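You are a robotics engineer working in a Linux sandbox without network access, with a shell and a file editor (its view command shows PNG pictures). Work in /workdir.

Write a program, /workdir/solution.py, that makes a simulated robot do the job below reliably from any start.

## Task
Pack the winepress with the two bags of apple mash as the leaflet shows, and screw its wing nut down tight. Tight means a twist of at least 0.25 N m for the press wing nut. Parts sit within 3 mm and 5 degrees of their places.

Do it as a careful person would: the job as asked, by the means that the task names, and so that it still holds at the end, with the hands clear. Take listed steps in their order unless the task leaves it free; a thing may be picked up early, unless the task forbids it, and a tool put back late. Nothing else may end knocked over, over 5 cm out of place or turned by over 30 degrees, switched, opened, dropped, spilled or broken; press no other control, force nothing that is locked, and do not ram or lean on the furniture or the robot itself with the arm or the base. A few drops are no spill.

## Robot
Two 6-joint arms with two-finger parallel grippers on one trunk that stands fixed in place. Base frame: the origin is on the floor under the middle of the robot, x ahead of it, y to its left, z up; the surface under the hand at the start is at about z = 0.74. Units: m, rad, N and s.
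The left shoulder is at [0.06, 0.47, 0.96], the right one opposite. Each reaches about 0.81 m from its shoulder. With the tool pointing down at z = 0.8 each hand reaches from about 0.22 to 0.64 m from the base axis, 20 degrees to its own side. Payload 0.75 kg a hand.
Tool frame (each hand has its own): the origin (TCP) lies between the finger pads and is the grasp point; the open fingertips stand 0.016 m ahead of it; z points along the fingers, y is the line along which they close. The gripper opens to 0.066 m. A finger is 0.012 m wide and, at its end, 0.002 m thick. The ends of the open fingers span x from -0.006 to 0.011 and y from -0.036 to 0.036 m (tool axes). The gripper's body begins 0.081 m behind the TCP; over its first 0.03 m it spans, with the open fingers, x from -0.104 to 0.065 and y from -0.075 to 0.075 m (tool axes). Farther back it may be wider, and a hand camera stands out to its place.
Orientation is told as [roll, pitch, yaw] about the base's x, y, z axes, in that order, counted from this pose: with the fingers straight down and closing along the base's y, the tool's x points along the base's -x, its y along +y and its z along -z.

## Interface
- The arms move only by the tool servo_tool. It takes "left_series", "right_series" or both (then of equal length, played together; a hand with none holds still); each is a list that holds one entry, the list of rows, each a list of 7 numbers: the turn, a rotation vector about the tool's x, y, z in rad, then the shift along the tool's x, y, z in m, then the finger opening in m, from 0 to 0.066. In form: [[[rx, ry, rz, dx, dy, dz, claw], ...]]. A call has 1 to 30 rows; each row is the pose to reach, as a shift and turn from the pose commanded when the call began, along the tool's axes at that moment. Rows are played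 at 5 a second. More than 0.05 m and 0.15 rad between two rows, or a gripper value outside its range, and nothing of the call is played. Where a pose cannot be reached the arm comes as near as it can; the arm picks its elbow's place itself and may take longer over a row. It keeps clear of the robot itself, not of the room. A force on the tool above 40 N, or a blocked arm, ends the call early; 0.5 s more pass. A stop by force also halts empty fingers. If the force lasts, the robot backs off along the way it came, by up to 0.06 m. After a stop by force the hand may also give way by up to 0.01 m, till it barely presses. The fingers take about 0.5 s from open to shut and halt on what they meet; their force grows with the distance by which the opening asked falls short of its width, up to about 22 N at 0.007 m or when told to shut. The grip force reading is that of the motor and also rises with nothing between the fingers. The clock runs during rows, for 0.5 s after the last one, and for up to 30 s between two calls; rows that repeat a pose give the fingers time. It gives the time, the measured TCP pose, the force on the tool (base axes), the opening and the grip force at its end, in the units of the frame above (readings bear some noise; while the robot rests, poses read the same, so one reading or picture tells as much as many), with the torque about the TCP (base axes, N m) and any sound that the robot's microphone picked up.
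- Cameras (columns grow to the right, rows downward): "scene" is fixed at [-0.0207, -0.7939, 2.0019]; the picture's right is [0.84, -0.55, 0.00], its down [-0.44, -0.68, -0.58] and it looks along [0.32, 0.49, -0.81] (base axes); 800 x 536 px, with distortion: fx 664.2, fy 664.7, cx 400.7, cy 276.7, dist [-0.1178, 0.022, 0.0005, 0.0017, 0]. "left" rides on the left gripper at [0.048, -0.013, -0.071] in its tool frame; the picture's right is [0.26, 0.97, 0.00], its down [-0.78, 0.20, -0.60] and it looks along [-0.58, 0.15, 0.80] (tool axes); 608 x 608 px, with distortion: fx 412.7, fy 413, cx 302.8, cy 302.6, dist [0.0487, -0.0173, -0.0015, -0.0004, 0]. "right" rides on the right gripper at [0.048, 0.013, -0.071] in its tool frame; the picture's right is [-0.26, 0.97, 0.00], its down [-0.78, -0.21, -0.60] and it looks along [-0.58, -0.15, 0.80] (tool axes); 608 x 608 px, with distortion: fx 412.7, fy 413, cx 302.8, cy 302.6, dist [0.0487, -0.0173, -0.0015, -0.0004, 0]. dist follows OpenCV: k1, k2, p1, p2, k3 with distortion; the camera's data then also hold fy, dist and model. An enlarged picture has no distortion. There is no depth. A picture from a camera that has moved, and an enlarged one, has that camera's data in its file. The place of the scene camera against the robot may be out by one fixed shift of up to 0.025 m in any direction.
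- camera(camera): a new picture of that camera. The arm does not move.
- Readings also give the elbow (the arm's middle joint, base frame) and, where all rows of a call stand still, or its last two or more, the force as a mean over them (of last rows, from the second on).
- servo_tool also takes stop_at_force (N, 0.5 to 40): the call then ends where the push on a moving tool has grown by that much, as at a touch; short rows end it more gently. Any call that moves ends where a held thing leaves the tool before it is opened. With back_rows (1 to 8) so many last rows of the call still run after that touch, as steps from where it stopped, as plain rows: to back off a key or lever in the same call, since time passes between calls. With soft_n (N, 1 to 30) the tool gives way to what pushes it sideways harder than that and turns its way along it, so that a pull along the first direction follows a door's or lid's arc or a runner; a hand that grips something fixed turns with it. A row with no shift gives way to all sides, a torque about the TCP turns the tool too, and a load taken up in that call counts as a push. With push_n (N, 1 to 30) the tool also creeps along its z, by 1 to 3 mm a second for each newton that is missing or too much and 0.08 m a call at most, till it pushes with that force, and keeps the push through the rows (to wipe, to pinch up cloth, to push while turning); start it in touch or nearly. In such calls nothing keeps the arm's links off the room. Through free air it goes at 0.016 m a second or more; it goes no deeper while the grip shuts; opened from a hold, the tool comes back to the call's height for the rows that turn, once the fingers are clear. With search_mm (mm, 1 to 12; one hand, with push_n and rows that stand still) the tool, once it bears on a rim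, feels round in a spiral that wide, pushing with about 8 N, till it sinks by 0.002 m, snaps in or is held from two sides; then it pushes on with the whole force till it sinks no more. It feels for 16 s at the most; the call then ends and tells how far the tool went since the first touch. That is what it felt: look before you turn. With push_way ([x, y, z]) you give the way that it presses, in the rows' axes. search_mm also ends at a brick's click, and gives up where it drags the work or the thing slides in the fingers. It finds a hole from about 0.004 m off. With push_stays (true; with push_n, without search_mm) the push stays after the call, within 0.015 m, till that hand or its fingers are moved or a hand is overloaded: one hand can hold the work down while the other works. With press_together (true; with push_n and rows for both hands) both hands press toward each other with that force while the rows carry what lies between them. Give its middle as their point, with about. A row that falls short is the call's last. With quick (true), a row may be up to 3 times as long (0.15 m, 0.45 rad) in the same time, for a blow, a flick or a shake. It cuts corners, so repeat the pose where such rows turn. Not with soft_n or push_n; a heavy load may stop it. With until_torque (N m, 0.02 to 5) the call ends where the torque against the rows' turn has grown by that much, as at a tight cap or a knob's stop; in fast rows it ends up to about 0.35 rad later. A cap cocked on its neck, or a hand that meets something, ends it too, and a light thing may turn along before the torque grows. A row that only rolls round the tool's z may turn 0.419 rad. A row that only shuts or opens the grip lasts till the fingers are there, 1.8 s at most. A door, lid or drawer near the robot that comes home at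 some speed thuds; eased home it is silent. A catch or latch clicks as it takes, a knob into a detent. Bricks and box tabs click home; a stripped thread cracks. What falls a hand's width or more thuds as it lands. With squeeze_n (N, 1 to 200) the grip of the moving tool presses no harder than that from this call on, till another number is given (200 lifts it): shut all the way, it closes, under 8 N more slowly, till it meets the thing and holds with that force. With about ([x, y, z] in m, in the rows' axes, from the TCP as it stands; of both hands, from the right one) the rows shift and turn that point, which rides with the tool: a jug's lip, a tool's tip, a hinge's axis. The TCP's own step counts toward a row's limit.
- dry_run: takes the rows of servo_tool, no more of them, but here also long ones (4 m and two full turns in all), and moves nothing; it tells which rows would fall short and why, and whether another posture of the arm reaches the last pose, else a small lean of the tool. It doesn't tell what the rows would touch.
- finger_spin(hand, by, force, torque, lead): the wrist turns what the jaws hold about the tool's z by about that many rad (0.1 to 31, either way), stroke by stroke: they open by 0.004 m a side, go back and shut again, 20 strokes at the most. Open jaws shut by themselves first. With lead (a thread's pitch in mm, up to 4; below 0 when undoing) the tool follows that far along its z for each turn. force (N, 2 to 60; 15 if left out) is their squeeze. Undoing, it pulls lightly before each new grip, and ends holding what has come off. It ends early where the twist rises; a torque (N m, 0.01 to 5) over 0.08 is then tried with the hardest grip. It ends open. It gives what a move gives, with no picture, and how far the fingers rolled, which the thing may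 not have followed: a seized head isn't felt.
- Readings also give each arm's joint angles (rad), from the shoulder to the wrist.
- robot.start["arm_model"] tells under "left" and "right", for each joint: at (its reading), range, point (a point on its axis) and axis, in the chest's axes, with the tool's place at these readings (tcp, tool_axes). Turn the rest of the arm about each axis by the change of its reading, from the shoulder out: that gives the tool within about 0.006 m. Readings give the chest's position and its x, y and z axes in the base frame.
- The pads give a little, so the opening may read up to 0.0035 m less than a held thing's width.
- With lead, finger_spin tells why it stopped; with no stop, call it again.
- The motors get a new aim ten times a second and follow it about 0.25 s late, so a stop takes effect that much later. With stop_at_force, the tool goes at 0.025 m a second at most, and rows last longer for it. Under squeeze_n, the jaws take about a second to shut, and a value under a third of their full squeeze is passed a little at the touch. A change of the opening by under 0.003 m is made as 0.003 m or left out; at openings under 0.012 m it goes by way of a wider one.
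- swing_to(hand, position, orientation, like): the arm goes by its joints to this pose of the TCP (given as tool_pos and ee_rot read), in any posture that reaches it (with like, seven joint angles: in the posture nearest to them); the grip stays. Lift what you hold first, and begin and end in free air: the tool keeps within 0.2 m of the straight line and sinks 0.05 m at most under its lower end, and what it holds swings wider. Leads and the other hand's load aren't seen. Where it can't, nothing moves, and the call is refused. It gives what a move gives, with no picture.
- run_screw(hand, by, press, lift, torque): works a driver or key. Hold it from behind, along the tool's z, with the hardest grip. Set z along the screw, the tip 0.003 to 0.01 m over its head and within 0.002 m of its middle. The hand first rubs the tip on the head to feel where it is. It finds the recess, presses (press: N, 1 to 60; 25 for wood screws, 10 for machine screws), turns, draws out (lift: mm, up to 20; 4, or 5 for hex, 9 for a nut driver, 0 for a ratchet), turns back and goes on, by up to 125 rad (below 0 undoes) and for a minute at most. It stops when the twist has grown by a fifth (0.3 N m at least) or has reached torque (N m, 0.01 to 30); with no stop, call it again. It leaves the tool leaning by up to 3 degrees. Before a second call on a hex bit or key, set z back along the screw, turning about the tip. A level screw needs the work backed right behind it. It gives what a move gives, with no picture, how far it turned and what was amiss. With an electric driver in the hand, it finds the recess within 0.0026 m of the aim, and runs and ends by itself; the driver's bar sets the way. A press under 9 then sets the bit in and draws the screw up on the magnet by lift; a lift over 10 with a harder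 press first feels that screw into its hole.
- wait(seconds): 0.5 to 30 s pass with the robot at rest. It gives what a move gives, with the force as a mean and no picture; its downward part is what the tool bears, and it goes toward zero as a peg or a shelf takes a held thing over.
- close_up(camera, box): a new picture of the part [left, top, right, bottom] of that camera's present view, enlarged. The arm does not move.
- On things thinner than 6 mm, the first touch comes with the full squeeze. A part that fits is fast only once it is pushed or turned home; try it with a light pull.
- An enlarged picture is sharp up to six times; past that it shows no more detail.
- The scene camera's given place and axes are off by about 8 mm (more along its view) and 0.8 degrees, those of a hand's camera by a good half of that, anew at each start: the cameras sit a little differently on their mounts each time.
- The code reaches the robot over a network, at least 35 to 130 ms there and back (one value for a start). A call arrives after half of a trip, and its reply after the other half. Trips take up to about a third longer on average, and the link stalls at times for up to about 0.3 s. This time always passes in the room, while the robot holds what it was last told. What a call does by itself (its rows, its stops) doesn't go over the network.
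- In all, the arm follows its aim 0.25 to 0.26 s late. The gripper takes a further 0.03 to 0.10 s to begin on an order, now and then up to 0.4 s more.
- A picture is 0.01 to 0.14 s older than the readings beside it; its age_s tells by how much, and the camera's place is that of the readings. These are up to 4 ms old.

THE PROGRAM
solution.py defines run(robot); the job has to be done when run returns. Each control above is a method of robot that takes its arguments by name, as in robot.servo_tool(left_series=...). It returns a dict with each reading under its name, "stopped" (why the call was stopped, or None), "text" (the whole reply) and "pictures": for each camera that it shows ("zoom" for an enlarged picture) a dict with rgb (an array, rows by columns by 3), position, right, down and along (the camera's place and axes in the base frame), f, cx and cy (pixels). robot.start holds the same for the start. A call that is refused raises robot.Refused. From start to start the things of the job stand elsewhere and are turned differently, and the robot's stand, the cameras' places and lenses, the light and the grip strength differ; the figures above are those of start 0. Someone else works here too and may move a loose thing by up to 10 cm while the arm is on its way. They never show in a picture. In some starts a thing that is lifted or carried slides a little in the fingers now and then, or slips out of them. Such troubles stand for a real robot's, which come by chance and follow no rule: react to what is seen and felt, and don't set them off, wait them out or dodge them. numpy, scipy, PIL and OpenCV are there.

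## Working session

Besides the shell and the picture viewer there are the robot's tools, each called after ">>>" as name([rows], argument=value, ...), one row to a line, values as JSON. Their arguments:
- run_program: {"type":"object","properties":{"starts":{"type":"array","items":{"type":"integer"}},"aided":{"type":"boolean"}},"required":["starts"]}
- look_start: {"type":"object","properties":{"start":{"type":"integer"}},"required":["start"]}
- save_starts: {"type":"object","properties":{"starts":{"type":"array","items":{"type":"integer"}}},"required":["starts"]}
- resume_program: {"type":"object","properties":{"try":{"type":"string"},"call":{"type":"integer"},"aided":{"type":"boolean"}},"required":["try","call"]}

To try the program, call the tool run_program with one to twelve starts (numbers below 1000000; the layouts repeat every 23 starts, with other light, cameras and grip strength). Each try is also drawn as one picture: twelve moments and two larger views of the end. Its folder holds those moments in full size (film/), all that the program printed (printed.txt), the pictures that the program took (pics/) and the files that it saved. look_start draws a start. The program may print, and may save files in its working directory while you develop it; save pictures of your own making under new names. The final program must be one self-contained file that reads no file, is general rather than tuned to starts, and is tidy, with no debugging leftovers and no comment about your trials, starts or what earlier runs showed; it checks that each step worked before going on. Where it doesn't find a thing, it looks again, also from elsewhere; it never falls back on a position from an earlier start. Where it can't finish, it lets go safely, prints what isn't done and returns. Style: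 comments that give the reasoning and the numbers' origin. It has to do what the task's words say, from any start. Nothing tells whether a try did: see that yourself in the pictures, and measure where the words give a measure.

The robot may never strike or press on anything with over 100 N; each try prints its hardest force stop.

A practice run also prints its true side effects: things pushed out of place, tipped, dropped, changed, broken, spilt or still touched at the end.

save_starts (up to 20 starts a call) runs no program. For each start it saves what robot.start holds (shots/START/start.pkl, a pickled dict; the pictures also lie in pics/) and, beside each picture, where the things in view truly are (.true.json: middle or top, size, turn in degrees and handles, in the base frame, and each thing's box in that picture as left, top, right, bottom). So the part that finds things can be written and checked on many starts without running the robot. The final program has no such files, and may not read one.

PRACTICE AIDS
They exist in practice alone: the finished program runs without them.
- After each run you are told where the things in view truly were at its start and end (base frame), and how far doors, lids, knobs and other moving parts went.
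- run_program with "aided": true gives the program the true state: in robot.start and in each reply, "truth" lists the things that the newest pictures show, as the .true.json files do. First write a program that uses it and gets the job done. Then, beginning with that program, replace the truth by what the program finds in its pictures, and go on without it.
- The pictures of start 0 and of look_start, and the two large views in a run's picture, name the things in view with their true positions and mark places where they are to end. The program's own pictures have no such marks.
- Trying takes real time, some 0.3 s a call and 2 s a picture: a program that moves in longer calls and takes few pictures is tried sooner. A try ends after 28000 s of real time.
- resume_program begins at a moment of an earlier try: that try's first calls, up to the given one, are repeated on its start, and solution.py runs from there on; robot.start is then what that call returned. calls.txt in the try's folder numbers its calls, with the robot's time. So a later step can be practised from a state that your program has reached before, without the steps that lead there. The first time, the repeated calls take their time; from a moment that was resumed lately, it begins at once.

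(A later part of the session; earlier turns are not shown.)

```bash
cd /workdir && cat src/10_math.py src/20_solid.py src/25_parts.py src/35_view.py
```

```text
from functools import lru_cache

import cv2
import numpy as np
from scipy import ndimage
from scipy.optimize import least_squares
from scipy.sparse.csgraph import dijkstra
from scipy.spatial import ConvexHull
from scipy.spatial.transform import Rotation

MM = 1e-3
DEG = np.pi / 180
TABLE = 0.74                        # height of the work top, from the task sheet
UP = np.array([0.0, 0.0, 1.0])


# ---------------------------------------------------------------- poses (4 x 4 matrices)

def turn(vector):
    return cv2.Rodrigues(np.asarray(vector, float))[0]


def turn_of(rot):
    return Rotation.from_matrix(rot).as_rotvec()


def about(axis, angle):
    """Rotations about x, y or z (axis 0, 1, 2) for an array of angles."""
    out, i, j = np.zeros(np.shape(angle) + (3, 3)), (axis + 1) % 3, (axis + 2) % 3
    out[..., axis, axis] = 1
    out[..., i, i] = out[..., j, j] = np.cos(angle)
    out[..., j, i], out[..., i, j] = np.sin(angle), -np.sin(angle)
    return out


def pose(at=(0, 0, 0), rot=np.eye(3)):
    out = np.zeros(np.shape(at)[:-1] + (4, 4))
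    out[..., :3, :3], out[..., :3, 3], out[..., 3, 3] = rot, at, 1
    return out


def flat(x=0.0, y=0.0, z=0.0, yaw=0.0):
    return pose((x, y, z), about(2, yaw))


def inv(t):
    return pose(-t[:3, :3].T @ t[:3, 3], t[:3, :3].T)


def apply(t, points):
    return np.asarray(points) @ t[:3, :3].T + t[:3, 3]


def step(six):
    """The pose for a shift (first three numbers) and a rotation vector (last three)."""
    return pose(six[:3], turn(six[3:]))


def step_of(t):
    return np.r_[t[:3, 3], turn_of(t[:3, :3])]


def shifted(t, by):
    return pose(t[..., :3, 3] + by, t[..., :3, :3])


def yaw_of(t):
    return np.arctan2(t[1, 0] - t[0, 1], t[0, 0] + t[1, 1])


def wrap(angle, period=2 * np.pi):
    return (angle + period / 2) % period - period / 2


def norm(v):
    return np.linalg.norm(v, axis=-1)


def unit(v):
    return v / np.maximum(norm(v), 1e-12)[..., None]


def square(axes):
    """The rotation nearest to three rounded axes."""
    u, _, v = np.linalg.svd(np.array(axes, float).T)
    return u @ v


# ---------------------------------------------------------------- solids

GREEN, RED, WOOD, BROWN, CLOTH, BLACK, PAPER, OTHER = range(8)


class Shape:
    """A union of convex pieces, each given as (colour, its corners in mm)."""

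    def __init__(self, pieces):
        corners, edges, sides, planes, owner = [], [], [], [], []
        for index, (_, points) in enumerate(pieces):
            points = np.reshape(points, (-1, 3)) * MM
            hull = ConvexHull(points)
            # Triangles that lie in one plane make one face, and only edges between faces are kept.
            face = (abs(hull.equations[:, None] - hull.equations).max(-1) < 1e-6).argmax(1)
            first, face = np.unique(face, return_inverse=True)
            triangle, corner = np.nonzero(face[:, None] < face[hull.neighbors])
            edges.append(sum(map(len, corners)) + hull.simplices[triangle[:, None], (corner[:, None] + (1, 2)) % 3])
            sides.append(sum(map(len, planes)) + np.c_[face[triangle], face[hull.neighbors[triangle, corner]]])
            owner += [index] * len(triangle)
            corners.append(points)
            planes.append(hull.equations[first] * (1, 1, 1, -1))
        self.pieces = corners
        self.colour = np.array([colour for colour, _ in pieces])
        self.corners, self.planes = np.vstack(corners), np.vstack(planes)
        self.edges, self.sides, self.owner = np.vstack(edges), np.vstack(sides), np.array(owner)
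        self.middles = np.array([(p.min(0) + p.max(0)) / 2 for p in corners])
        self.radii = np.array([norm(p - m).max() for p, m in zip(corners, self.middles)])
        self.middle = (self.corners.min(0) + self.corners.max(0)) / 2
        self.half = self.corners.max(0) - self.middle
        self.radius = norm(self.corners - self.middle).max()
        self.piece_planes, self.firsts = planes, np.cumsum([0] + [len(p) for p in planes[:-1]])

    def distance(self, points):
        """A lower bound of each point's distance from the shape; below zero inside it."""
        beyond = points @ self.planes[:, :3].T.astype(np.float32) - self.planes[:, 3].astype(np.float32)
        return np.maximum.reduceat(beyond, self.firsts, axis=1).min(1)

    @lru_cache
    def cloud(self, spacing):
        """Points on the corners, edges and faces, about `spacing` apart."""
        points = [self.corners] + [np.linspace(a, b, int(norm(b - a) / spacing) + 2) for a, b in self.corners[self.edges]]
        for corners, planes in zip(self.pieces, self.piece_planes):
            grid = np.stack(np.meshgrid(*map(np.arange, corners.min(0), corners.max(0), [spacing] * 3)), -1).reshape(-1, 3)
            beyond = grid @ planes[:, :3].T - planes[:, 3]
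            skin = (beyond.max(1) < 1e-6) & (beyond.max(1) > -spacing)
            points.append((grid - beyond.max(1)[:, None] * planes[beyond.argmax(1), :3])[skin])
        points = np.vstack(points)
        first = np.unique(np.round(points / spacing), axis=0, return_index=True)[1]
        return points[np.union1d(first, np.arange(len(self.corners) if len(self.corners) < 50 else 0))]

    def cast(self, origin, rays):
        """Distance, piece and face normal at which each unit ray first meets the shape."""
        depth, piece = np.full(len(rays), np.inf), np.zeros(len(rays), int)
        normal = np.zeros((len(rays), 3))
        to = self.middles - origin
        near = (rays @ to.T) ** 2 > (to ** 2).sum(1) - self.radii ** 2
        for index in np.flatnonzero(near.any(0)):
            which, planes = np.flatnonzero(near[:, index]), self.piece_planes[index]
            slope = rays[which] @ planes[:, :3].T
            reach = (planes[:, 3] - planes[:, :3] @ origin) / np.where(slope == 0, 1e-12, slope)
            enter = np.where(slope < 0, reach, -np.inf)
            leave = np.where(slope >= 0, reach, np.inf).min(1)
            face, first = enter.argmax(1), enter.max(1)
            hit = (first < leave) & (first > 0) & (first < depth[which])
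            which = which[hit]
            depth[which], piece[which], normal[which] = first[hit], index, planes[face[hit], :3]
        return depth, piece, normal


def prism(outline, low, high):
    return [[(x, y, z) for x, y in outline] for z in (low, high)]


def box(x0, x1, y0, y1, z0, z1):
    return prism([(x0, y0), (x1, y0), (x1, y1), (x0, y1)], z0, z1)


def arc(radius, start, end, count):
    return [(radius * np.cos(a), radius * np.sin(a)) for a in np.linspace(start, end, count)]


def lathe(profile, count, x=0.0, y=0.0):
    """A round piece about an upright axis; profile lists (radius, height)."""
    return [[(x + u, y + v, z) for u, v in arc(r, 0, 2 * np.pi, count + 1)[:-1]] for r, z in profile]


def hoop(section, start, end, count):
    """The pieces of a ring about z; section lists (radius, height)."""
    cuts = np.linspace(start, end, count + 1)
    return [[[(r * np.cos(a), r * np.sin(a), z) for r, z in section] for a in ends] for ends in zip(cuts, cuts[1:])]


def turned(rings, vector):
    return np.array(rings, float) @ turn(vector).T


def segment(radius, cut, count):
    """The part of a circle beyond the line x = cut."""
    half = np.arccos(cut / radius)
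    return arc(radius, -half, half, count)


# ---------------------------------------------------------------- the things (mm, measured in pictures)

def press_shape():
    """Origin on the table under the spindle, the spout towards -x, the rib along y. Pieces reach
    into one another, because a hollow corner shows only as a soft shadow and makes a poor edge."""
    rib = [[(-1.5, y, 51), (1.5, y, 51), (1.5, y, 67.5), (0, y, 72), (-1.5, y, 67.5)] for y in (-80, 80)]
    pieces = [(RED, lathe([(83.5, 49.5), (88, 56)], 24)), (RED, lathe([(55, 51), (55, 60.5), (52.1, 64)], 40)),
              (RED, rib), (BLACK, lathe([(6.7, 55), (6.7, 226.5), (5, 228.6)], 16))]
    pieces += [(RED, rings) for rings in hoop([(85, 70), (90, 70), (90, 57), (85, 51)], 0, 2 * np.pi, 48)]
    leg = [box(88, 100, -8.1, 8.1, 5.5, 0)[0], box(51, 74, -8.1, 8.1, 49.5, 0)[0]]
    for angle in (0, 120 * DEG, -120 * DEG):
        pieces += [(RED, turned(rings, (0, 0, angle))) for rings in (box(84.8, 121.3, -12.4, 12.4, 0, 5.5), leg)]
    return Shape(pieces + [(RED, box(-108, -89, -5.5, 5.5, 47, 54.5)), (RED, box(-115.5, -107, -5.5, 5.5, 37.5, 48.5))])


def bag_shape():
    """As for all half-round parts: origin under the middle of the arc, which bulges along x."""
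    levels = ((46.5, 12.8, 0), (51.5, 11, 6.2), (52.2, 9.9, 59.6), (50, 11.5, 65.5), (44, 13.9, 68.3))
    return Shape([(CLOTH, [[(x, 0.98 * y, z) for x, y in segment(r, cut, 15)] for r, cut, z in levels])])


def basket_shape():
    pieces = [(WOOD, turned(box(57.4, 65, -9.1, 9.1, 0, 89.6), (0, 0, a))) for a in STAVES]
    for low, high in ((15.8, 30), (72, 86)):
        band = [(65.9, low), (67.5, low), (67.5, high), (65.9, high)]
        pieces += [(RED, rings) for rings in hoop(band, -85.8 * DEG, 85.8 * DEG, 16)]
    return Shape(pieces + [(RED, lathe([(6.85, 70), (6.85, 90)], 16, SOCKET[0], side * SOCKET[1])) for side in (1, -1)])


def board_shape():
    wing = [(2, 8.7)] + arc(55.1, 9.1 * DEG, 87.9 * DEG, 9)
    outlines = wing, [(x, -y) for x, y in wing], [(9, 8.7), (9, -8.7)] + arc(55.1, -9.1 * DEG, 9.1 * DEG, 3)
    return Shape([(BROWN, prism(outline, 0, 13.3)) for outline in outlines]
                 + [(BROWN, box(19.6, 37.2, -38.9, 38.9, 13.3, 29.3))])


def pin_shape():
    """Origin under the head, which is wide along x; the two prongs hang below."""
    head = [(-15.8, 0), (15.8, 0), (15.8, 16.7), (12, 19.9), (-12, 19.9), (-15.8, 16.7)]
    return Shape([(BLACK, [[(x, y, z) for x, z in head] for y in (-3.7, 3.7)])]
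                 + [(BLACK, lathe([(2.2, -24), (2.2, 0)], 12, side * SOCKET[0], 0)) for side in (1, -1)])


def nut_shape():
    """Origin under the flange, the wings along x."""
    pieces = [lathe([(34.1, 0), (34.1, 3.8), (15.5, 7.1)], 32), lathe([(15.5, 7.1), (15.5, 33.6)], 24)]
    for profile in ([(5.4, 10), (5.4, 47)], [(5.4, 46), (7.9, 51.4), (8, 57), (4, 61)]):
        pieces += [turned(lathe(profile, 12), (0, side * np.pi / 2, 0)) + (0, 0, 24.9) for side in (1, -1)]
    return Shape([(BLACK, rings) for rings in pieces])


def finger_pieces(side, fat=0.0):
    """In the tool's axes, with the gripping face at y = 0, and fatter all round if asked."""
    levels = ((-1.3, 8.7, 0, 1.7, 14), (-15.3, 16.3, 3.9, 19.5, -25), (-25, 22, 6, 24, -52))
    rings = np.array([box(x0 - fat, x1 + fat, y0 - fat, y1 + fat, z + fat, 0)[0]
                      for x0, x1, y0, y1, z in levels]) * (1, side, 1)
    return [(BLACK, rings[:2]), (BLACK, rings[1:]), (BLACK, np.array(box(-25, 31, 6, 24, -74, -42)) * (1, side, 1))]


def palm_shape(side):
    """Rail, motor, the housing behind the hand and the hand camera on its stalk."""
    boxes = ((-21, 21, -75, 75, -100, -74), (-39, 22, -30, 30, -165, -86), (-114, -39, -26, 26, -142, -96),
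             (21, 65, -13 * side - 13, -13 * side + 13, -96, -73))
    return Shape([(BLACK, box(*b)) for b in boxes])


@lru_cache
def limb_shape(length):
    return Shape([(BLACK, lathe([(42, -25), (42, length / MM + 25)], 8))])


STAVES = np.linspace(-75, 75, 8) * DEG
SOCKET = (10.8, 75.5)
PRESS, BAG, BASKET, BOARD, PIN, NUT = (press_shape(), bag_shape(), basket_shape(), board_shape(),
                                       pin_shape(), nut_shape())
BLOCK = Shape([(WOOD, box(-42.3, 42.3, -11.9, 11.9, 0.3, 21.5))])        # 85 x 24 x 22, less its rounded edges
HOLDER = Shape([(WOOD, box(-50, 50, -26, 26, 0, 30))])
FULL_HOLDER = Shape([(WOOD, box(-50, 50, -26, 26, 0, 30))] + [(BLACK, box(x - 4, x + 4, -16, 16, 30, 50)) for x in (26, -26)])
HOLES = [flat(x * MM, 0, 30 * MM, np.pi / 2) for x in (26, -26)]      # where the pins stand in their holder
FINGERS, FAT_FINGERS = ({side: Shape(finger_pieces(side, fat)) for side in (1, -1)} for fat in (0.0, 1.2))
FINGER_TIPS, FINGER_ROOTS = ({side: Shape(finger_pieces(side)[part]) for side in (1, -1)} for part in (slice(1), slice(1, 3)))
# An A3 sheet that leans back by 30 degrees, in strips so that its slope shows in the height map.
LEAFLET = Shape([(PAPER, [box(x, 151, -210, 210, z, z)[0] for x, z in ((0.577 * low, low), (0.577 * low + 25, low + 43))])
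                 for low in range(0, 257, 43)])


# ---------------------------------------------------------------- pictures

def colour_table():
    """The chance of each colour class for every RGB value, in steps of 4. Each class has its
    usual log(R/G) and log(G/B), and how common it is, at five levels of log brightness."""
    levels = (3.0, 4.0, 4.7, 5.3, 5.55)
    palette = {GREEN: ((-.17, -.17, -.17, -.10, -.06), (.33, .32, .27, .19, .13), (.1, .6, 2., 2., 1.), 0.75),
               RED: ((1.85, 1.5, 1.05, .65, .6), (.15, .28, .21, .10, .10), (2., 2., 2., .3, .0), 3.0),
               WOOD: ((.50, .39, .31, .14, .04), (.80, .68, .53, .34, .15), (.3, .7, 1., 1.5, 1.5), 1.1),
               BROWN: ((.68, .52, .42, .26, .18), (.85, .69, .57, .44, .35), (.3, 1., 1.2, .4, .1), 1.1),
               CLOTH: ((.18, .14, .11, .08, .03), (.45, .36, .29, .19, .06), (.0, .1, .7, 1.5, 1.5), 1.0),
               PAPER: ((.08, .08, .07, .05, .01), (.08, .08, .08, .05, .01), (.0, .0, .3, 1.2, 1.2), 1.0),
               BLACK: ((.10, .08, .05, .04, .02), (.13, .09, .05, .02, .01), (1.5, 1.5, .7, .1, .1), 1.0)}
    logs = np.log(np.indices((64, 64, 64), np.float32) * 4 + 9.5)
    bright = logs.mean(0)
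    spread = np.interp(bright, levels, (0.16, 0.09, 0.065, 0.05, 0.04))
    density = np.full((64, 64, 64, OTHER + 1), 2e-3, np.float32)
    for colour, (red, yellow, common, wider) in palette.items():
        red, yellow, common = (np.interp(bright, levels, row) for row in (red, yellow, common))
        miss = ((logs[0] - logs[1] - red) / wider) ** 2 + ((logs[1] - logs[2] - yellow) / 1.25) ** 2
        density[..., colour] += common * np.exp(-0.5 * miss / spread ** 2)
    return density / density.sum(-1, keepdims=True)


COLOURS = colour_table()
# Pale wood, brown wood, cloth and paper shade into one another, and black iron shines white in
# places. So a pixel of one class (row) counts in part for another (column).
ALIKE = np.eye(OTHER + 1, dtype=np.float32)
ALIKE[WOOD, BROWN] = ALIKE[BROWN, WOOD] = 0.7
ALIKE[WOOD, CLOTH] = ALIKE[CLOTH, WOOD] = ALIKE[CLOTH, PAPER] = ALIKE[PAPER, CLOTH] = 0.6
ALIKE[PAPER, BLACK] = ALIKE[PAPER, WOOD] = ALIKE[BLACK, PAPER] = 0.4


def colour_chances(rgb):
    index = rgb.astype(np.uint8) >> 2
    return COLOURS[index[..., 0], index[..., 1], index[..., 2]]


class View:
    """One picture, freed of lens distortion, and the camera that took it."""

    def __init__(self, picture, camera):
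        self.focal, self.centre = picture["f"], np.array([picture["cx"], picture["cy"]])
        self.camera, self.gain = camera, 1.0        # gain: pixels to a millimetre where it matters
        self.blockers, self.riders = [], []         # parts of the robot in the room, and on the camera
        rgb = np.asarray(picture["rgb"], np.uint8)
        self.size = np.array(rgb.shape[1::-1])
        if picture.get("dist") is not None:
            lens, plain = (np.array([[self.focal, 0, self.centre[0]], [0, fy, self.centre[1]], [0, 0, 1]])
                           for fy in (picture.get("fy", self.focal), self.focal))
            maps = cv2.initUndistortRectifyMap(lens, np.array(picture["dist"], float), None, plain,
                                               tuple(self.size), cv2.CV_32FC1)
            rgb = cv2.remap(rgb, *maps, cv2.INTER_CUBIC, borderMode=cv2.BORDER_REPLICATE)
        self.rgb = cv2.GaussianBlur(rgb.astype(np.float32), (0, 0), 0.7)

    @property
    def hiders(self):
        return self.blockers + [Body(b.shape, self.camera.pose @ b.pose) for b in self.riders]

    def flatten(self, seen):
        return seen[..., :2] / np.maximum(seen[..., 2:], 1e-3) * self.focal + self.centre

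    def project(self, points):
        return self.flatten(apply(inv(self.camera.pose), points))

    def rays(self, pixels):
        plane = (np.asarray(pixels, float) - self.centre) / self.focal
        return unit(np.concatenate([plane, np.ones_like(plane[..., :1])], -1)) @ self.camera.pose[:3, :3].T

    def on_level(self, pixels, height):
        origin, rays = self.camera.pose[:3, 3], self.rays(pixels)
        return origin + rays * (height - origin[2]) / np.minimum(rays[..., 2:], -1e-3)

    def grid(self, stride):
        return np.stack(np.meshgrid(*(np.arange(0, n, stride) for n in self.size)), -1)

    def inside(self, pixels, margin=0):
        return ((pixels >= margin) & (pixels <= self.size - 1 - margin)).all(-1)


def stated_pose(picture):
    return pose(picture["position"], square([picture[k] for k in ("right", "down", "along")]))


def stitched(whole, tiles, camera):
    """One view at twice the size, with enlarged pictures of the same camera pasted in."""
    view = View(whole, camera)
    view.rgb = cv2.resize(view.rgb, None, fx=2, fy=2, interpolation=cv2.INTER_LINEAR)
    view.focal, view.centre, view.size = 2 * view.focal, 2 * view.centre + 0.5, 2 * view.size
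    for tile in (View(picture, camera) for picture in tiles):
        scale = view.focal / tile.focal
        cv2.warpAffine(tile.rgb, np.c_[scale * np.eye(2), view.centre - scale * tile.centre], tuple(view.size),
                       view.rgb, borderMode=cv2.BORDER_TRANSPARENT)
    return view
```

```bash
cd /workdir && cat src/40_fit.py src/45_search.py
```

```text
# ---------------------------------------------------------------- fitting models to pictures

class Node:
    """A pose that pictures can correct. `guess` and `spread` (three shifts in m, three turns in rad)
    say what is known beforehand; without a spread it is held fixed. The spread counts in the
    room's axes, or in `frame` where one is given."""

    def __init__(self, at, spread=None):
        self.expect(at, spread)

    def expect(self, at, spread=None, frame=None):
        self.pose, self.guess, self.spread = at.copy(), at.copy(), spread
        if spread is not None:
            local = inv(pose(at[:3, 3]) if frame is None else frame) @ at
            self.root = np.kron(np.eye(2), local[:3, :3])
            self.root[:3, 3:] = np.cross(local[:3, 3], local[:3, :3].T).T
            self.root /= np.array(spread)[:, None]


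class Body(Node):
    """A shape at a pose. `rough` is how far the real surface departs from the model; a body
    without it only hides what lies behind it."""

    def __init__(self, shape, at, spread=None, rough=None):
        super().__init__(at, spread)
        self.shape, self.rough = shape, rough


def offset(shape, a, b):
    """The farthest that any corner of a shape at one pose is from where another would have it."""
    return norm(apply(a, shape.corners) - apply(b, shape.corners)).max()


def trace(bodies, origin, rays):
    """What each ray meets first: distance, body (-1: the table or the room), piece, colour, normal."""
    with np.errstate(divide="ignore"):
        depth = np.where(rays[:, 2] < -0.02, (TABLE - origin[2]) / rays[:, 2], 9.0)
    body, piece = np.full(len(rays), -1), np.zeros(len(rays), int)
    colour, normal = np.where(depth < 9, GREEN, OTHER), np.tile(UP, (len(rays), 1))
    for index, b in enumerate(bodies):
        to = apply(b.pose, b.shape.middle) - origin
        near = np.flatnonzero((rays @ to) ** 2 > to @ to - b.shape.radius ** 2)
        if len(near):
            d, p, n = b.shape.cast(apply(inv(b.pose), origin), rays[near] @ b.pose[:3, :3])
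            hit = d < depth[near]
            near = near[hit]
            depth[near], body[near], piece[near] = d[hit], index, p[hit]
            colour[near], normal[near] = b.shape.colour[p[hit]], n[hit] @ b.pose[:3, :3].T
    return depth, body, piece, colour, normal


class Lines:
    """Short search lines across the edges of the bodies that one view should show, each with
    the best few places at which the picture has such an edge."""

    def __init__(self, view, bodies, reach, spacing=7.0):
        self.view, self.bodies, self.reach = view, bodies, reach
        found = [self.sample(i, b, spacing) for i, b in enumerate(bodies) if b.rough]
        self.body, self.edge, self.share, self.point, self.pixel, self.normal, self.range, piece = (
            np.concatenate(column) for column in zip(*found))
        origin = view.camera.pose[:3, 3]
        a, b = (trace(bodies, origin, view.rays(self.pixel + side * self.normal)) for side in (-1.2, 1.2))
        # An edge shows if its own piece lies on one side of it, nothing hides the other side,
        # and the two sides differ in colour, slope or distance.
        slack = 1.5 * MM + 6 * self.range / view.focal
        own = [(s[1] == self.body) & (s[2] == piece) & (abs(s[0] - self.range) < 2 * slack) for s in (a, b)]
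        free = np.minimum(a[0], b[0]) > self.range - slack
        differ = (a[3] != b[3]) | ((a[4] * b[4]).sum(1) < 0.85) | (abs(a[0] - b[0]) > 2 * slack)
        folds = (a[3] == CLOTH) & (b[3] == CLOTH)
        keep = (own[0] | own[1]) & free & differ & ~folds
        for name in ("body", "edge", "share", "point", "pixel", "normal", "range"):
            setattr(self, name, getattr(self, name)[keep])
        self.colours = np.c_[a[3], b[3]][keep]
        rough = np.array([body.rough or 0 for body in bodies])
        self.noise = np.hypot(0.6, rough[self.body] * view.focal / self.range)
        self.offset, self.score = self.search(int(reach))

    def sample(self, index, body, spacing):
        shape, view = body.shape, self.view
        to_camera = inv(view.camera.pose) @ body.pose
        eye = inv(to_camera)[:3, 3]
        front = (shape.planes[:, :3] @ eye > shape.planes[:, 3])[shape.sides]
        crease = np.prod(shape.planes[shape.sides, :3], axis=1).sum(1) < 0.85
        ends = apply(to_camera, shape.corners)[shape.edges]
        edge = np.flatnonzero(((front[:, 0] != front[:, 1]) | (front.all(1) & crease))
                              & (ends[:, :, 2].min(1) > 0.02))
        span = np.diff(view.flatten(ends[edge]), axis=1)[:, 0]
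        count = np.minimum(np.floor(norm(span) / spacing + 0.7), 150).astype(int)
        which = np.repeat(np.arange(len(edge)), count)
        share = (np.arange(len(which)) - (np.cumsum(count) - count)[which] + 0.5) / count[which]
        edge, tips = edge[which], shape.corners[shape.edges[edge[which]]]
        point = tips[:, 0] + share[:, None] * (tips[:, 1] - tips[:, 0])
        seen = apply(to_camera, point)
        pixel = view.flatten(seen)
        columns = (np.full(len(edge), index), edge, share, point, pixel,
                   unit(span[which, ::-1] * (1, -1)), norm(seen), shape.owner[edge])
        return [column[view.inside(pixel, 5)] for column in columns]

    def search(self, reach, keep=4):
        if not len(self.pixel):
            return np.zeros((0, keep)), np.zeros((0, keep))
        along = np.arange(-reach - 4, reach + 5)
        grid = (self.pixel[:, None] + along[:, None] * self.normal[:, None]).astype(np.float32)
        aside = (1.5 * self.normal[:, None, ::-1] * (1, -1)).astype(np.float32)
        rgb = sum(cv2.remap(self.view.rgb, grid + k * aside, None, cv2.INTER_LINEAR,
                            borderMode=cv2.BORDER_REPLICATE) for k in (-1, 0, 1)) / 3
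        chance = colour_chances(rgb) @ ALIKE ** 2
        rows = np.arange(len(rgb))
        a, b = (chance[rows, :, self.colours[:, k]] for k in (0, 1))
        # Behind a body there may be anything, so the table's side need only differ from the body.
        loose = np.isin(self.colours, (GREEN, OTHER))
        a, b = (np.where(loose[:, k, None], np.maximum(x, 0.5 * (1 - y)), x)
                for k, x, y in ((0, a, b), (1, b, a)))
        before, after = (ndimage.uniform_filter1d(x, 2, axis=1) for x in (a, b))
        fits = np.sqrt(np.maximum(before[:, 2:-6] * after[:, 7:-1], 0))
        slope = norm(rgb[:, 2:] - rgb[:, :-2])
        left, mid, right = slope[:, 2:-4], slope[:, 3:-3], slope[:, 4:-2]
        contrast = mid / (rgb[:, 4:-4].mean(2) + 40)
        score = contrast ** 2 / (contrast ** 2 + 0.15 ** 2) * (fits + 0.02)
        score *= (mid >= left) & (mid > right)
        score *= np.where(self.colours[:, :1] == self.colours[:, 1:], 0.5, 1.0)
        offset = along[4:-4] + 0.5 * (right - left) / np.maximum(2 * mid - left - right, 1e-6)
        best = np.argsort(-score, axis=1)[:, :keep]
        return offset[rows[:, None], best], score[rows[:, None], best]

    def measure(self, blur):
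        """Per line: the miss in pixels, its weight, and its slopes against camera and body."""
        view = self.view
        frames = np.array([inv(view.camera.pose) @ b.pose for b in self.bodies])[self.body]
        seen = np.einsum("nij,nj->ni", frames[:, :3, :3], self.point) + frames[:, :3, 3]
        now = ((view.flatten(seen) - self.pixel) * self.normal).sum(1)
        width = np.hypot(blur, 1.5 * self.noise)
        miss = self.offset - now[:, None]
        chance = self.score * np.exp(-0.5 * (miss / width[:, None]) ** 2)
        total = chance.sum(1)
        self.match = total / (total + 0.08)
        self.miss = (chance * miss).sum(1) / (total + 1e-12)
        pull = np.c_[self.normal, -(self.normal * seen[:, :2]).sum(1) / seen[:, 2]] * view.focal / seen[:, 2:]
        in_body = np.einsum("ni,nij->nj", pull, frames[:, :3, :3])
        # Neighbouring lines share their errors, so about six of them count as one.
        weight = self.match / (6 * (self.noise ** 2 + 0.25 * blur ** 2))
        return (self.miss, weight, np.c_[-pull, np.cross(pull, seen)],
                np.c_[in_body, np.cross(self.point, in_body)])


def fit(views, bodies, reaches=(12, 5)):
    """Correct the free cameras and bodies together so that the models' edges lie on the pictures'.
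    Each round searches `reach` mm to both sides and narrows its choice step by step."""
    nodes = [n for n in dict.fromkeys([v.camera for v in views] + bodies) if n.spread is not None]
    slot = {n: slice(6 * k, 6 * k + 6) for k, n in enumerate(nodes)}
    for reach in reaches:
        every = [Lines(v, bodies + v.hiders, max(reach * v.gain, 3)) for v in views]
        for share in np.geomspace(1 / 2, 1 / 8, 6):
            hessian, gradient = np.zeros((6 * len(nodes),) * 2), np.zeros(6 * len(nodes))
            for lines in every:
                miss, weight, by_camera, by_body = lines.measure(max(share * lines.reach, 0.6))
                slopes = np.zeros((len(miss), 6 * len(nodes)))
                if lines.view.camera in slot:
                    slopes[:, slot[lines.view.camera]] = by_camera
                for index, body in enumerate(lines.bodies):
                    if body in slot:
                        slopes[lines.body == index, slot[body]] = by_body[lines.body == index]
                hessian += slopes.T @ (slopes * weight[:, None])
                gradient += slopes.T @ (weight * miss)
            for n in nodes:
                n.information = hessian[slot[n], slot[n]].copy()
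                hessian[slot[n], slot[n]] += n.root.T @ n.root
                gradient[slot[n]] += n.root.T @ n.root @ step_of(inv(n.pose) @ n.guess)
            cov = np.linalg.inv(hessian) if nodes else None
            for n in nodes:
                n.pose, n.cov = n.pose @ step(cov[slot[n]] @ gradient), cov[slot[n], slot[n]]
    for lines in every:
        lines.measure(max(0.4 * lines.view.gain, 0.8))
    return every


def support(every, *bodies):
    """How many lines should show these bodies, and the share of them that found their edge."""
    match = np.concatenate([lines.match[np.isin(lines.body, [k for k, b in enumerate(lines.bodies) if b in bodies])]
                            for lines in every])
    return len(match), (match > 0.5).mean() if len(match) else 0.0


def align(view, bodies, angle, roll):
    """Turn the camera by up to `angle` (and `roll` about its axis) to where the colours of the
    picture best match those of the bodies: a start for fit() that needs no nearby edges."""
    stride = 6
    grid = view.grid(stride)
    small = cv2.blur(view.rgb, (3, 3))[::stride, ::stride]
    chance = colour_chances(small) @ ALIKE
    hidden = trace(view.hiders, view.camera.pose[:3, 3], view.rays(grid.reshape(-1, 2)))[1] >= 0
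    chance[hidden.reshape(small.shape[:2])] = 0.4
    chance = np.pad(cv2.GaussianBlur(chance, (0, 0), 0.7), ((1, 1), (1, 1), (0, 0)), constant_values=0.4)
    for scale in (1.0, 0.3):
        rays = view.rays(grid.reshape(-1, 2))
        _, body, _, colour, _ = trace(bodies, view.camera.pose[:3, 3], rays)
        near = ndimage.binary_dilation((body >= 0).reshape(small.shape[:2]), iterations=2).ravel()
        use = np.flatnonzero(near & (colour != OTHER))
        if not len(use):
            return
        use = use[::1 + len(use) // 1200]
        local = (rays[use] @ view.camera.pose[:3, :3]).astype(np.float32)
        tilts = np.linspace(-1, 1, 13) * angle * scale
        turns = np.stack(np.meshgrid(tilts, tilts, np.linspace(-1, 1, 5) * roll * scale), -1).reshape(-1, 3)
        cell = view.flatten(local @ Rotation.from_rotvec(turns).as_matrix().astype(np.float32)) / stride
        u, v = (np.clip(cell[..., k] + 1.5, 0, chance.shape[1 - k] - 1).astype(int) for k in (0, 1))
        best = chance[v, u, colour[use]].mean(1).argmax()
        view.camera.pose = view.camera.pose @ pose(rot=turn(turns[best]))


# ---------------------------------------------------------------- finding things anew

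class Evidence:
    """What one view says for and against a thing of each colour standing within `area`
    (x0, x1, y0, y1). What the robot hides, or a known body accounts for, says nothing."""

    def __init__(self, view, known, area):
        self.view, self.area = view, area + np.array([0.02, -0.05, 0.05, -0.05])
        origin = view.camera.pose[:3, 3]
        away = min(norm(view.on_level(view.centre, TABLE) - origin), 2 * (origin[2] - TABLE))
        self.stride = max(int(round(2 * MM * view.focal / away)), 1)
        self.cell = self.stride * away / view.focal
        self.like = np.dstack([shrunk(layer, self.stride) for layer in np.dsplit(colour_chances(view.rgb), 2)]) @ ALIKE
        self.account_for(known)

    def account_for(self, known):
        view, size = self.view, self.like.shape[:2]
        rays = view.rays(cell_middles(size, self.stride).reshape(-1, 2))
        _, body, _, colour, _ = (x.reshape(*size, -1) for x in trace(known + view.hiders, view.camera.pose[:3, 3], rays))
        plain = np.where(colour == PAPER, 1 - self.like[..., GREEN, None], np.take_along_axis(self.like, colour, 2))
        plain = np.where(body >= len(known), 1, np.minimum(1.3 * plain, 1) * (body >= 0))[..., 0]
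        self.open = 1 - ndimage.maximum_filter(plain, 3).astype(np.float32)

    def matches(self, shape, period=2 * np.pi, rest=np.eye(4), tries=20):
        """The best few (score, pose) for a shape that lies on the table the way `rest` says."""
        view, area, colours = self.view, self.area, np.unique(shape.colour)
        coarse = max(int(round(shape.radius / 30 / self.cell)), 1)
        stride, radius = coarse * self.stride, shape.radius / (coarse * self.cell)
        # Inside the outline the right colour counts 1, the bare table -1 and any other thing -0.4;
        # just outside it the table counts 1 and the thing's main colour -1.
        green, own = self.like[..., GREEN], self.like[..., shape.colour[0]]
        layers = [1.4 * self.like[..., c] - 0.6 * green - 0.4 for c in colours] + [green - own]
        layers = shrunk(np.dstack(layers) * self.open[..., None], coarse)
        middle = apply(rest, shape.middle)
        spots = view.on_level(cell_middles(layers.shape[:2], stride), TABLE + middle[2])
        within = ((spots[..., :2] > area[::2]) & (spots[..., :2] < area[1::2])).all(-1)
        crowd = cv2.GaussianBlur(shrunk(self.like[..., colours].max(-1) * self.open, coarse) * within, (0, 0), 0.25 * radius)
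        peaks = (crowd == ndimage.maximum_filter(crowd, int(0.6 * radius) | 1)) & (crowd > 0.1) & within
        found = []
        for spot in spots[peaks][np.argsort(-crowd[peaks])[:tries]]:
            yaws = np.arange(0, period, 15 * DEG)
            for reach in (0.7 * radius, 0.15 * radius):
                options = [self.slide(shape, pose(spot, about(2, yaw)) @ pose(-middle) @ rest, layers, stride, int(reach) + 1)
                           + (yaw,) for yaw in yaws]
                score, spot, yaw = max(options, key=lambda option: option[0])
                yaws = yaw + np.linspace(-10, 10, 5) * DEG
            if ((spot[:2] > area[::2]) & (spot[:2] < area[1::2])).all():
                found.append((score, pose(spot, about(2, yaw)) @ pose(-middle) @ rest))
        return sorted(found, key=lambda match: -match[0])

    def slide(self, shape, at, layers, stride, reach):
        """Draw the shape at a pose and slide the drawing over the picture: best score and place."""
        view, centre = self.view, apply(at, shape.middle)
        outline = view.project(apply(at, shape.corners)) / stride
        low, high = np.floor(outline.min(0)).astype(int) - 3, np.ceil(outline.max(0)).astype(int) + 3
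        if (high - low).max() > 200:
            return -1.0, centre
        grid = cell_middles((high - low)[::-1], stride) + low * stride
        depth, piece, _ = shape.cast(apply(inv(at), view.camera.pose[:3, 3]), view.rays(grid.reshape(-1, 2)) @ at[:3, :3])
        labels = np.where(depth < np.inf, shape.colour[piece], -1).reshape(grid.shape[:2])
        inside = labels >= 0
        rim = ndimage.binary_dilation(inside, iterations=3) & ~inside
        drawing = np.dstack([0.6 * (labels == c) / max(inside.sum(), 1) for c in np.unique(shape.colour)]
                            + [0.4 * rim / max(rim.sum(), 1)])
        window = cv2.warpAffine(layers, np.c_[np.eye(2), reach - low], tuple(map(int, high - low + 2 * reach)),
                                flags=cv2.INTER_NEAREST)
        _, score, _, best = cv2.minMaxLoc(cv2.matchTemplate(window, drawing.astype(np.float32), cv2.TM_CCORR))
        return score, view.on_level(view.project(centre) + (np.array(best) - reach) * stride, centre[2])


def shrunk(image, stride):
    rows, columns = (n // stride for n in image.shape[:2])
    return cv2.resize(image[:rows * stride, :columns * stride], (columns, rows), interpolation=cv2.INTER_AREA)


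def cell_middles(size, stride):
    return (np.dstack(np.indices(size)[::-1]) + 0.5) * stride - 0.5


def table_area(view):
    """The rectangle (x0, x1, y0, y1) that the green top covers."""
    green = ndimage.binary_opening(shrunk(colour_chances(view.rgb)[..., GREEN], 4) > 0.7, iterations=3)
    patches, _ = ndimage.label(green)
    sizes = np.bincount(patches.ravel())
    spots = view.on_level(cell_middles(green.shape, 4)[green & (sizes[patches] > 0.03 * green.sum())], TABLE)
    return np.percentile(spots[:, :2], (0.1, 99.9), axis=0).T.ravel()
```

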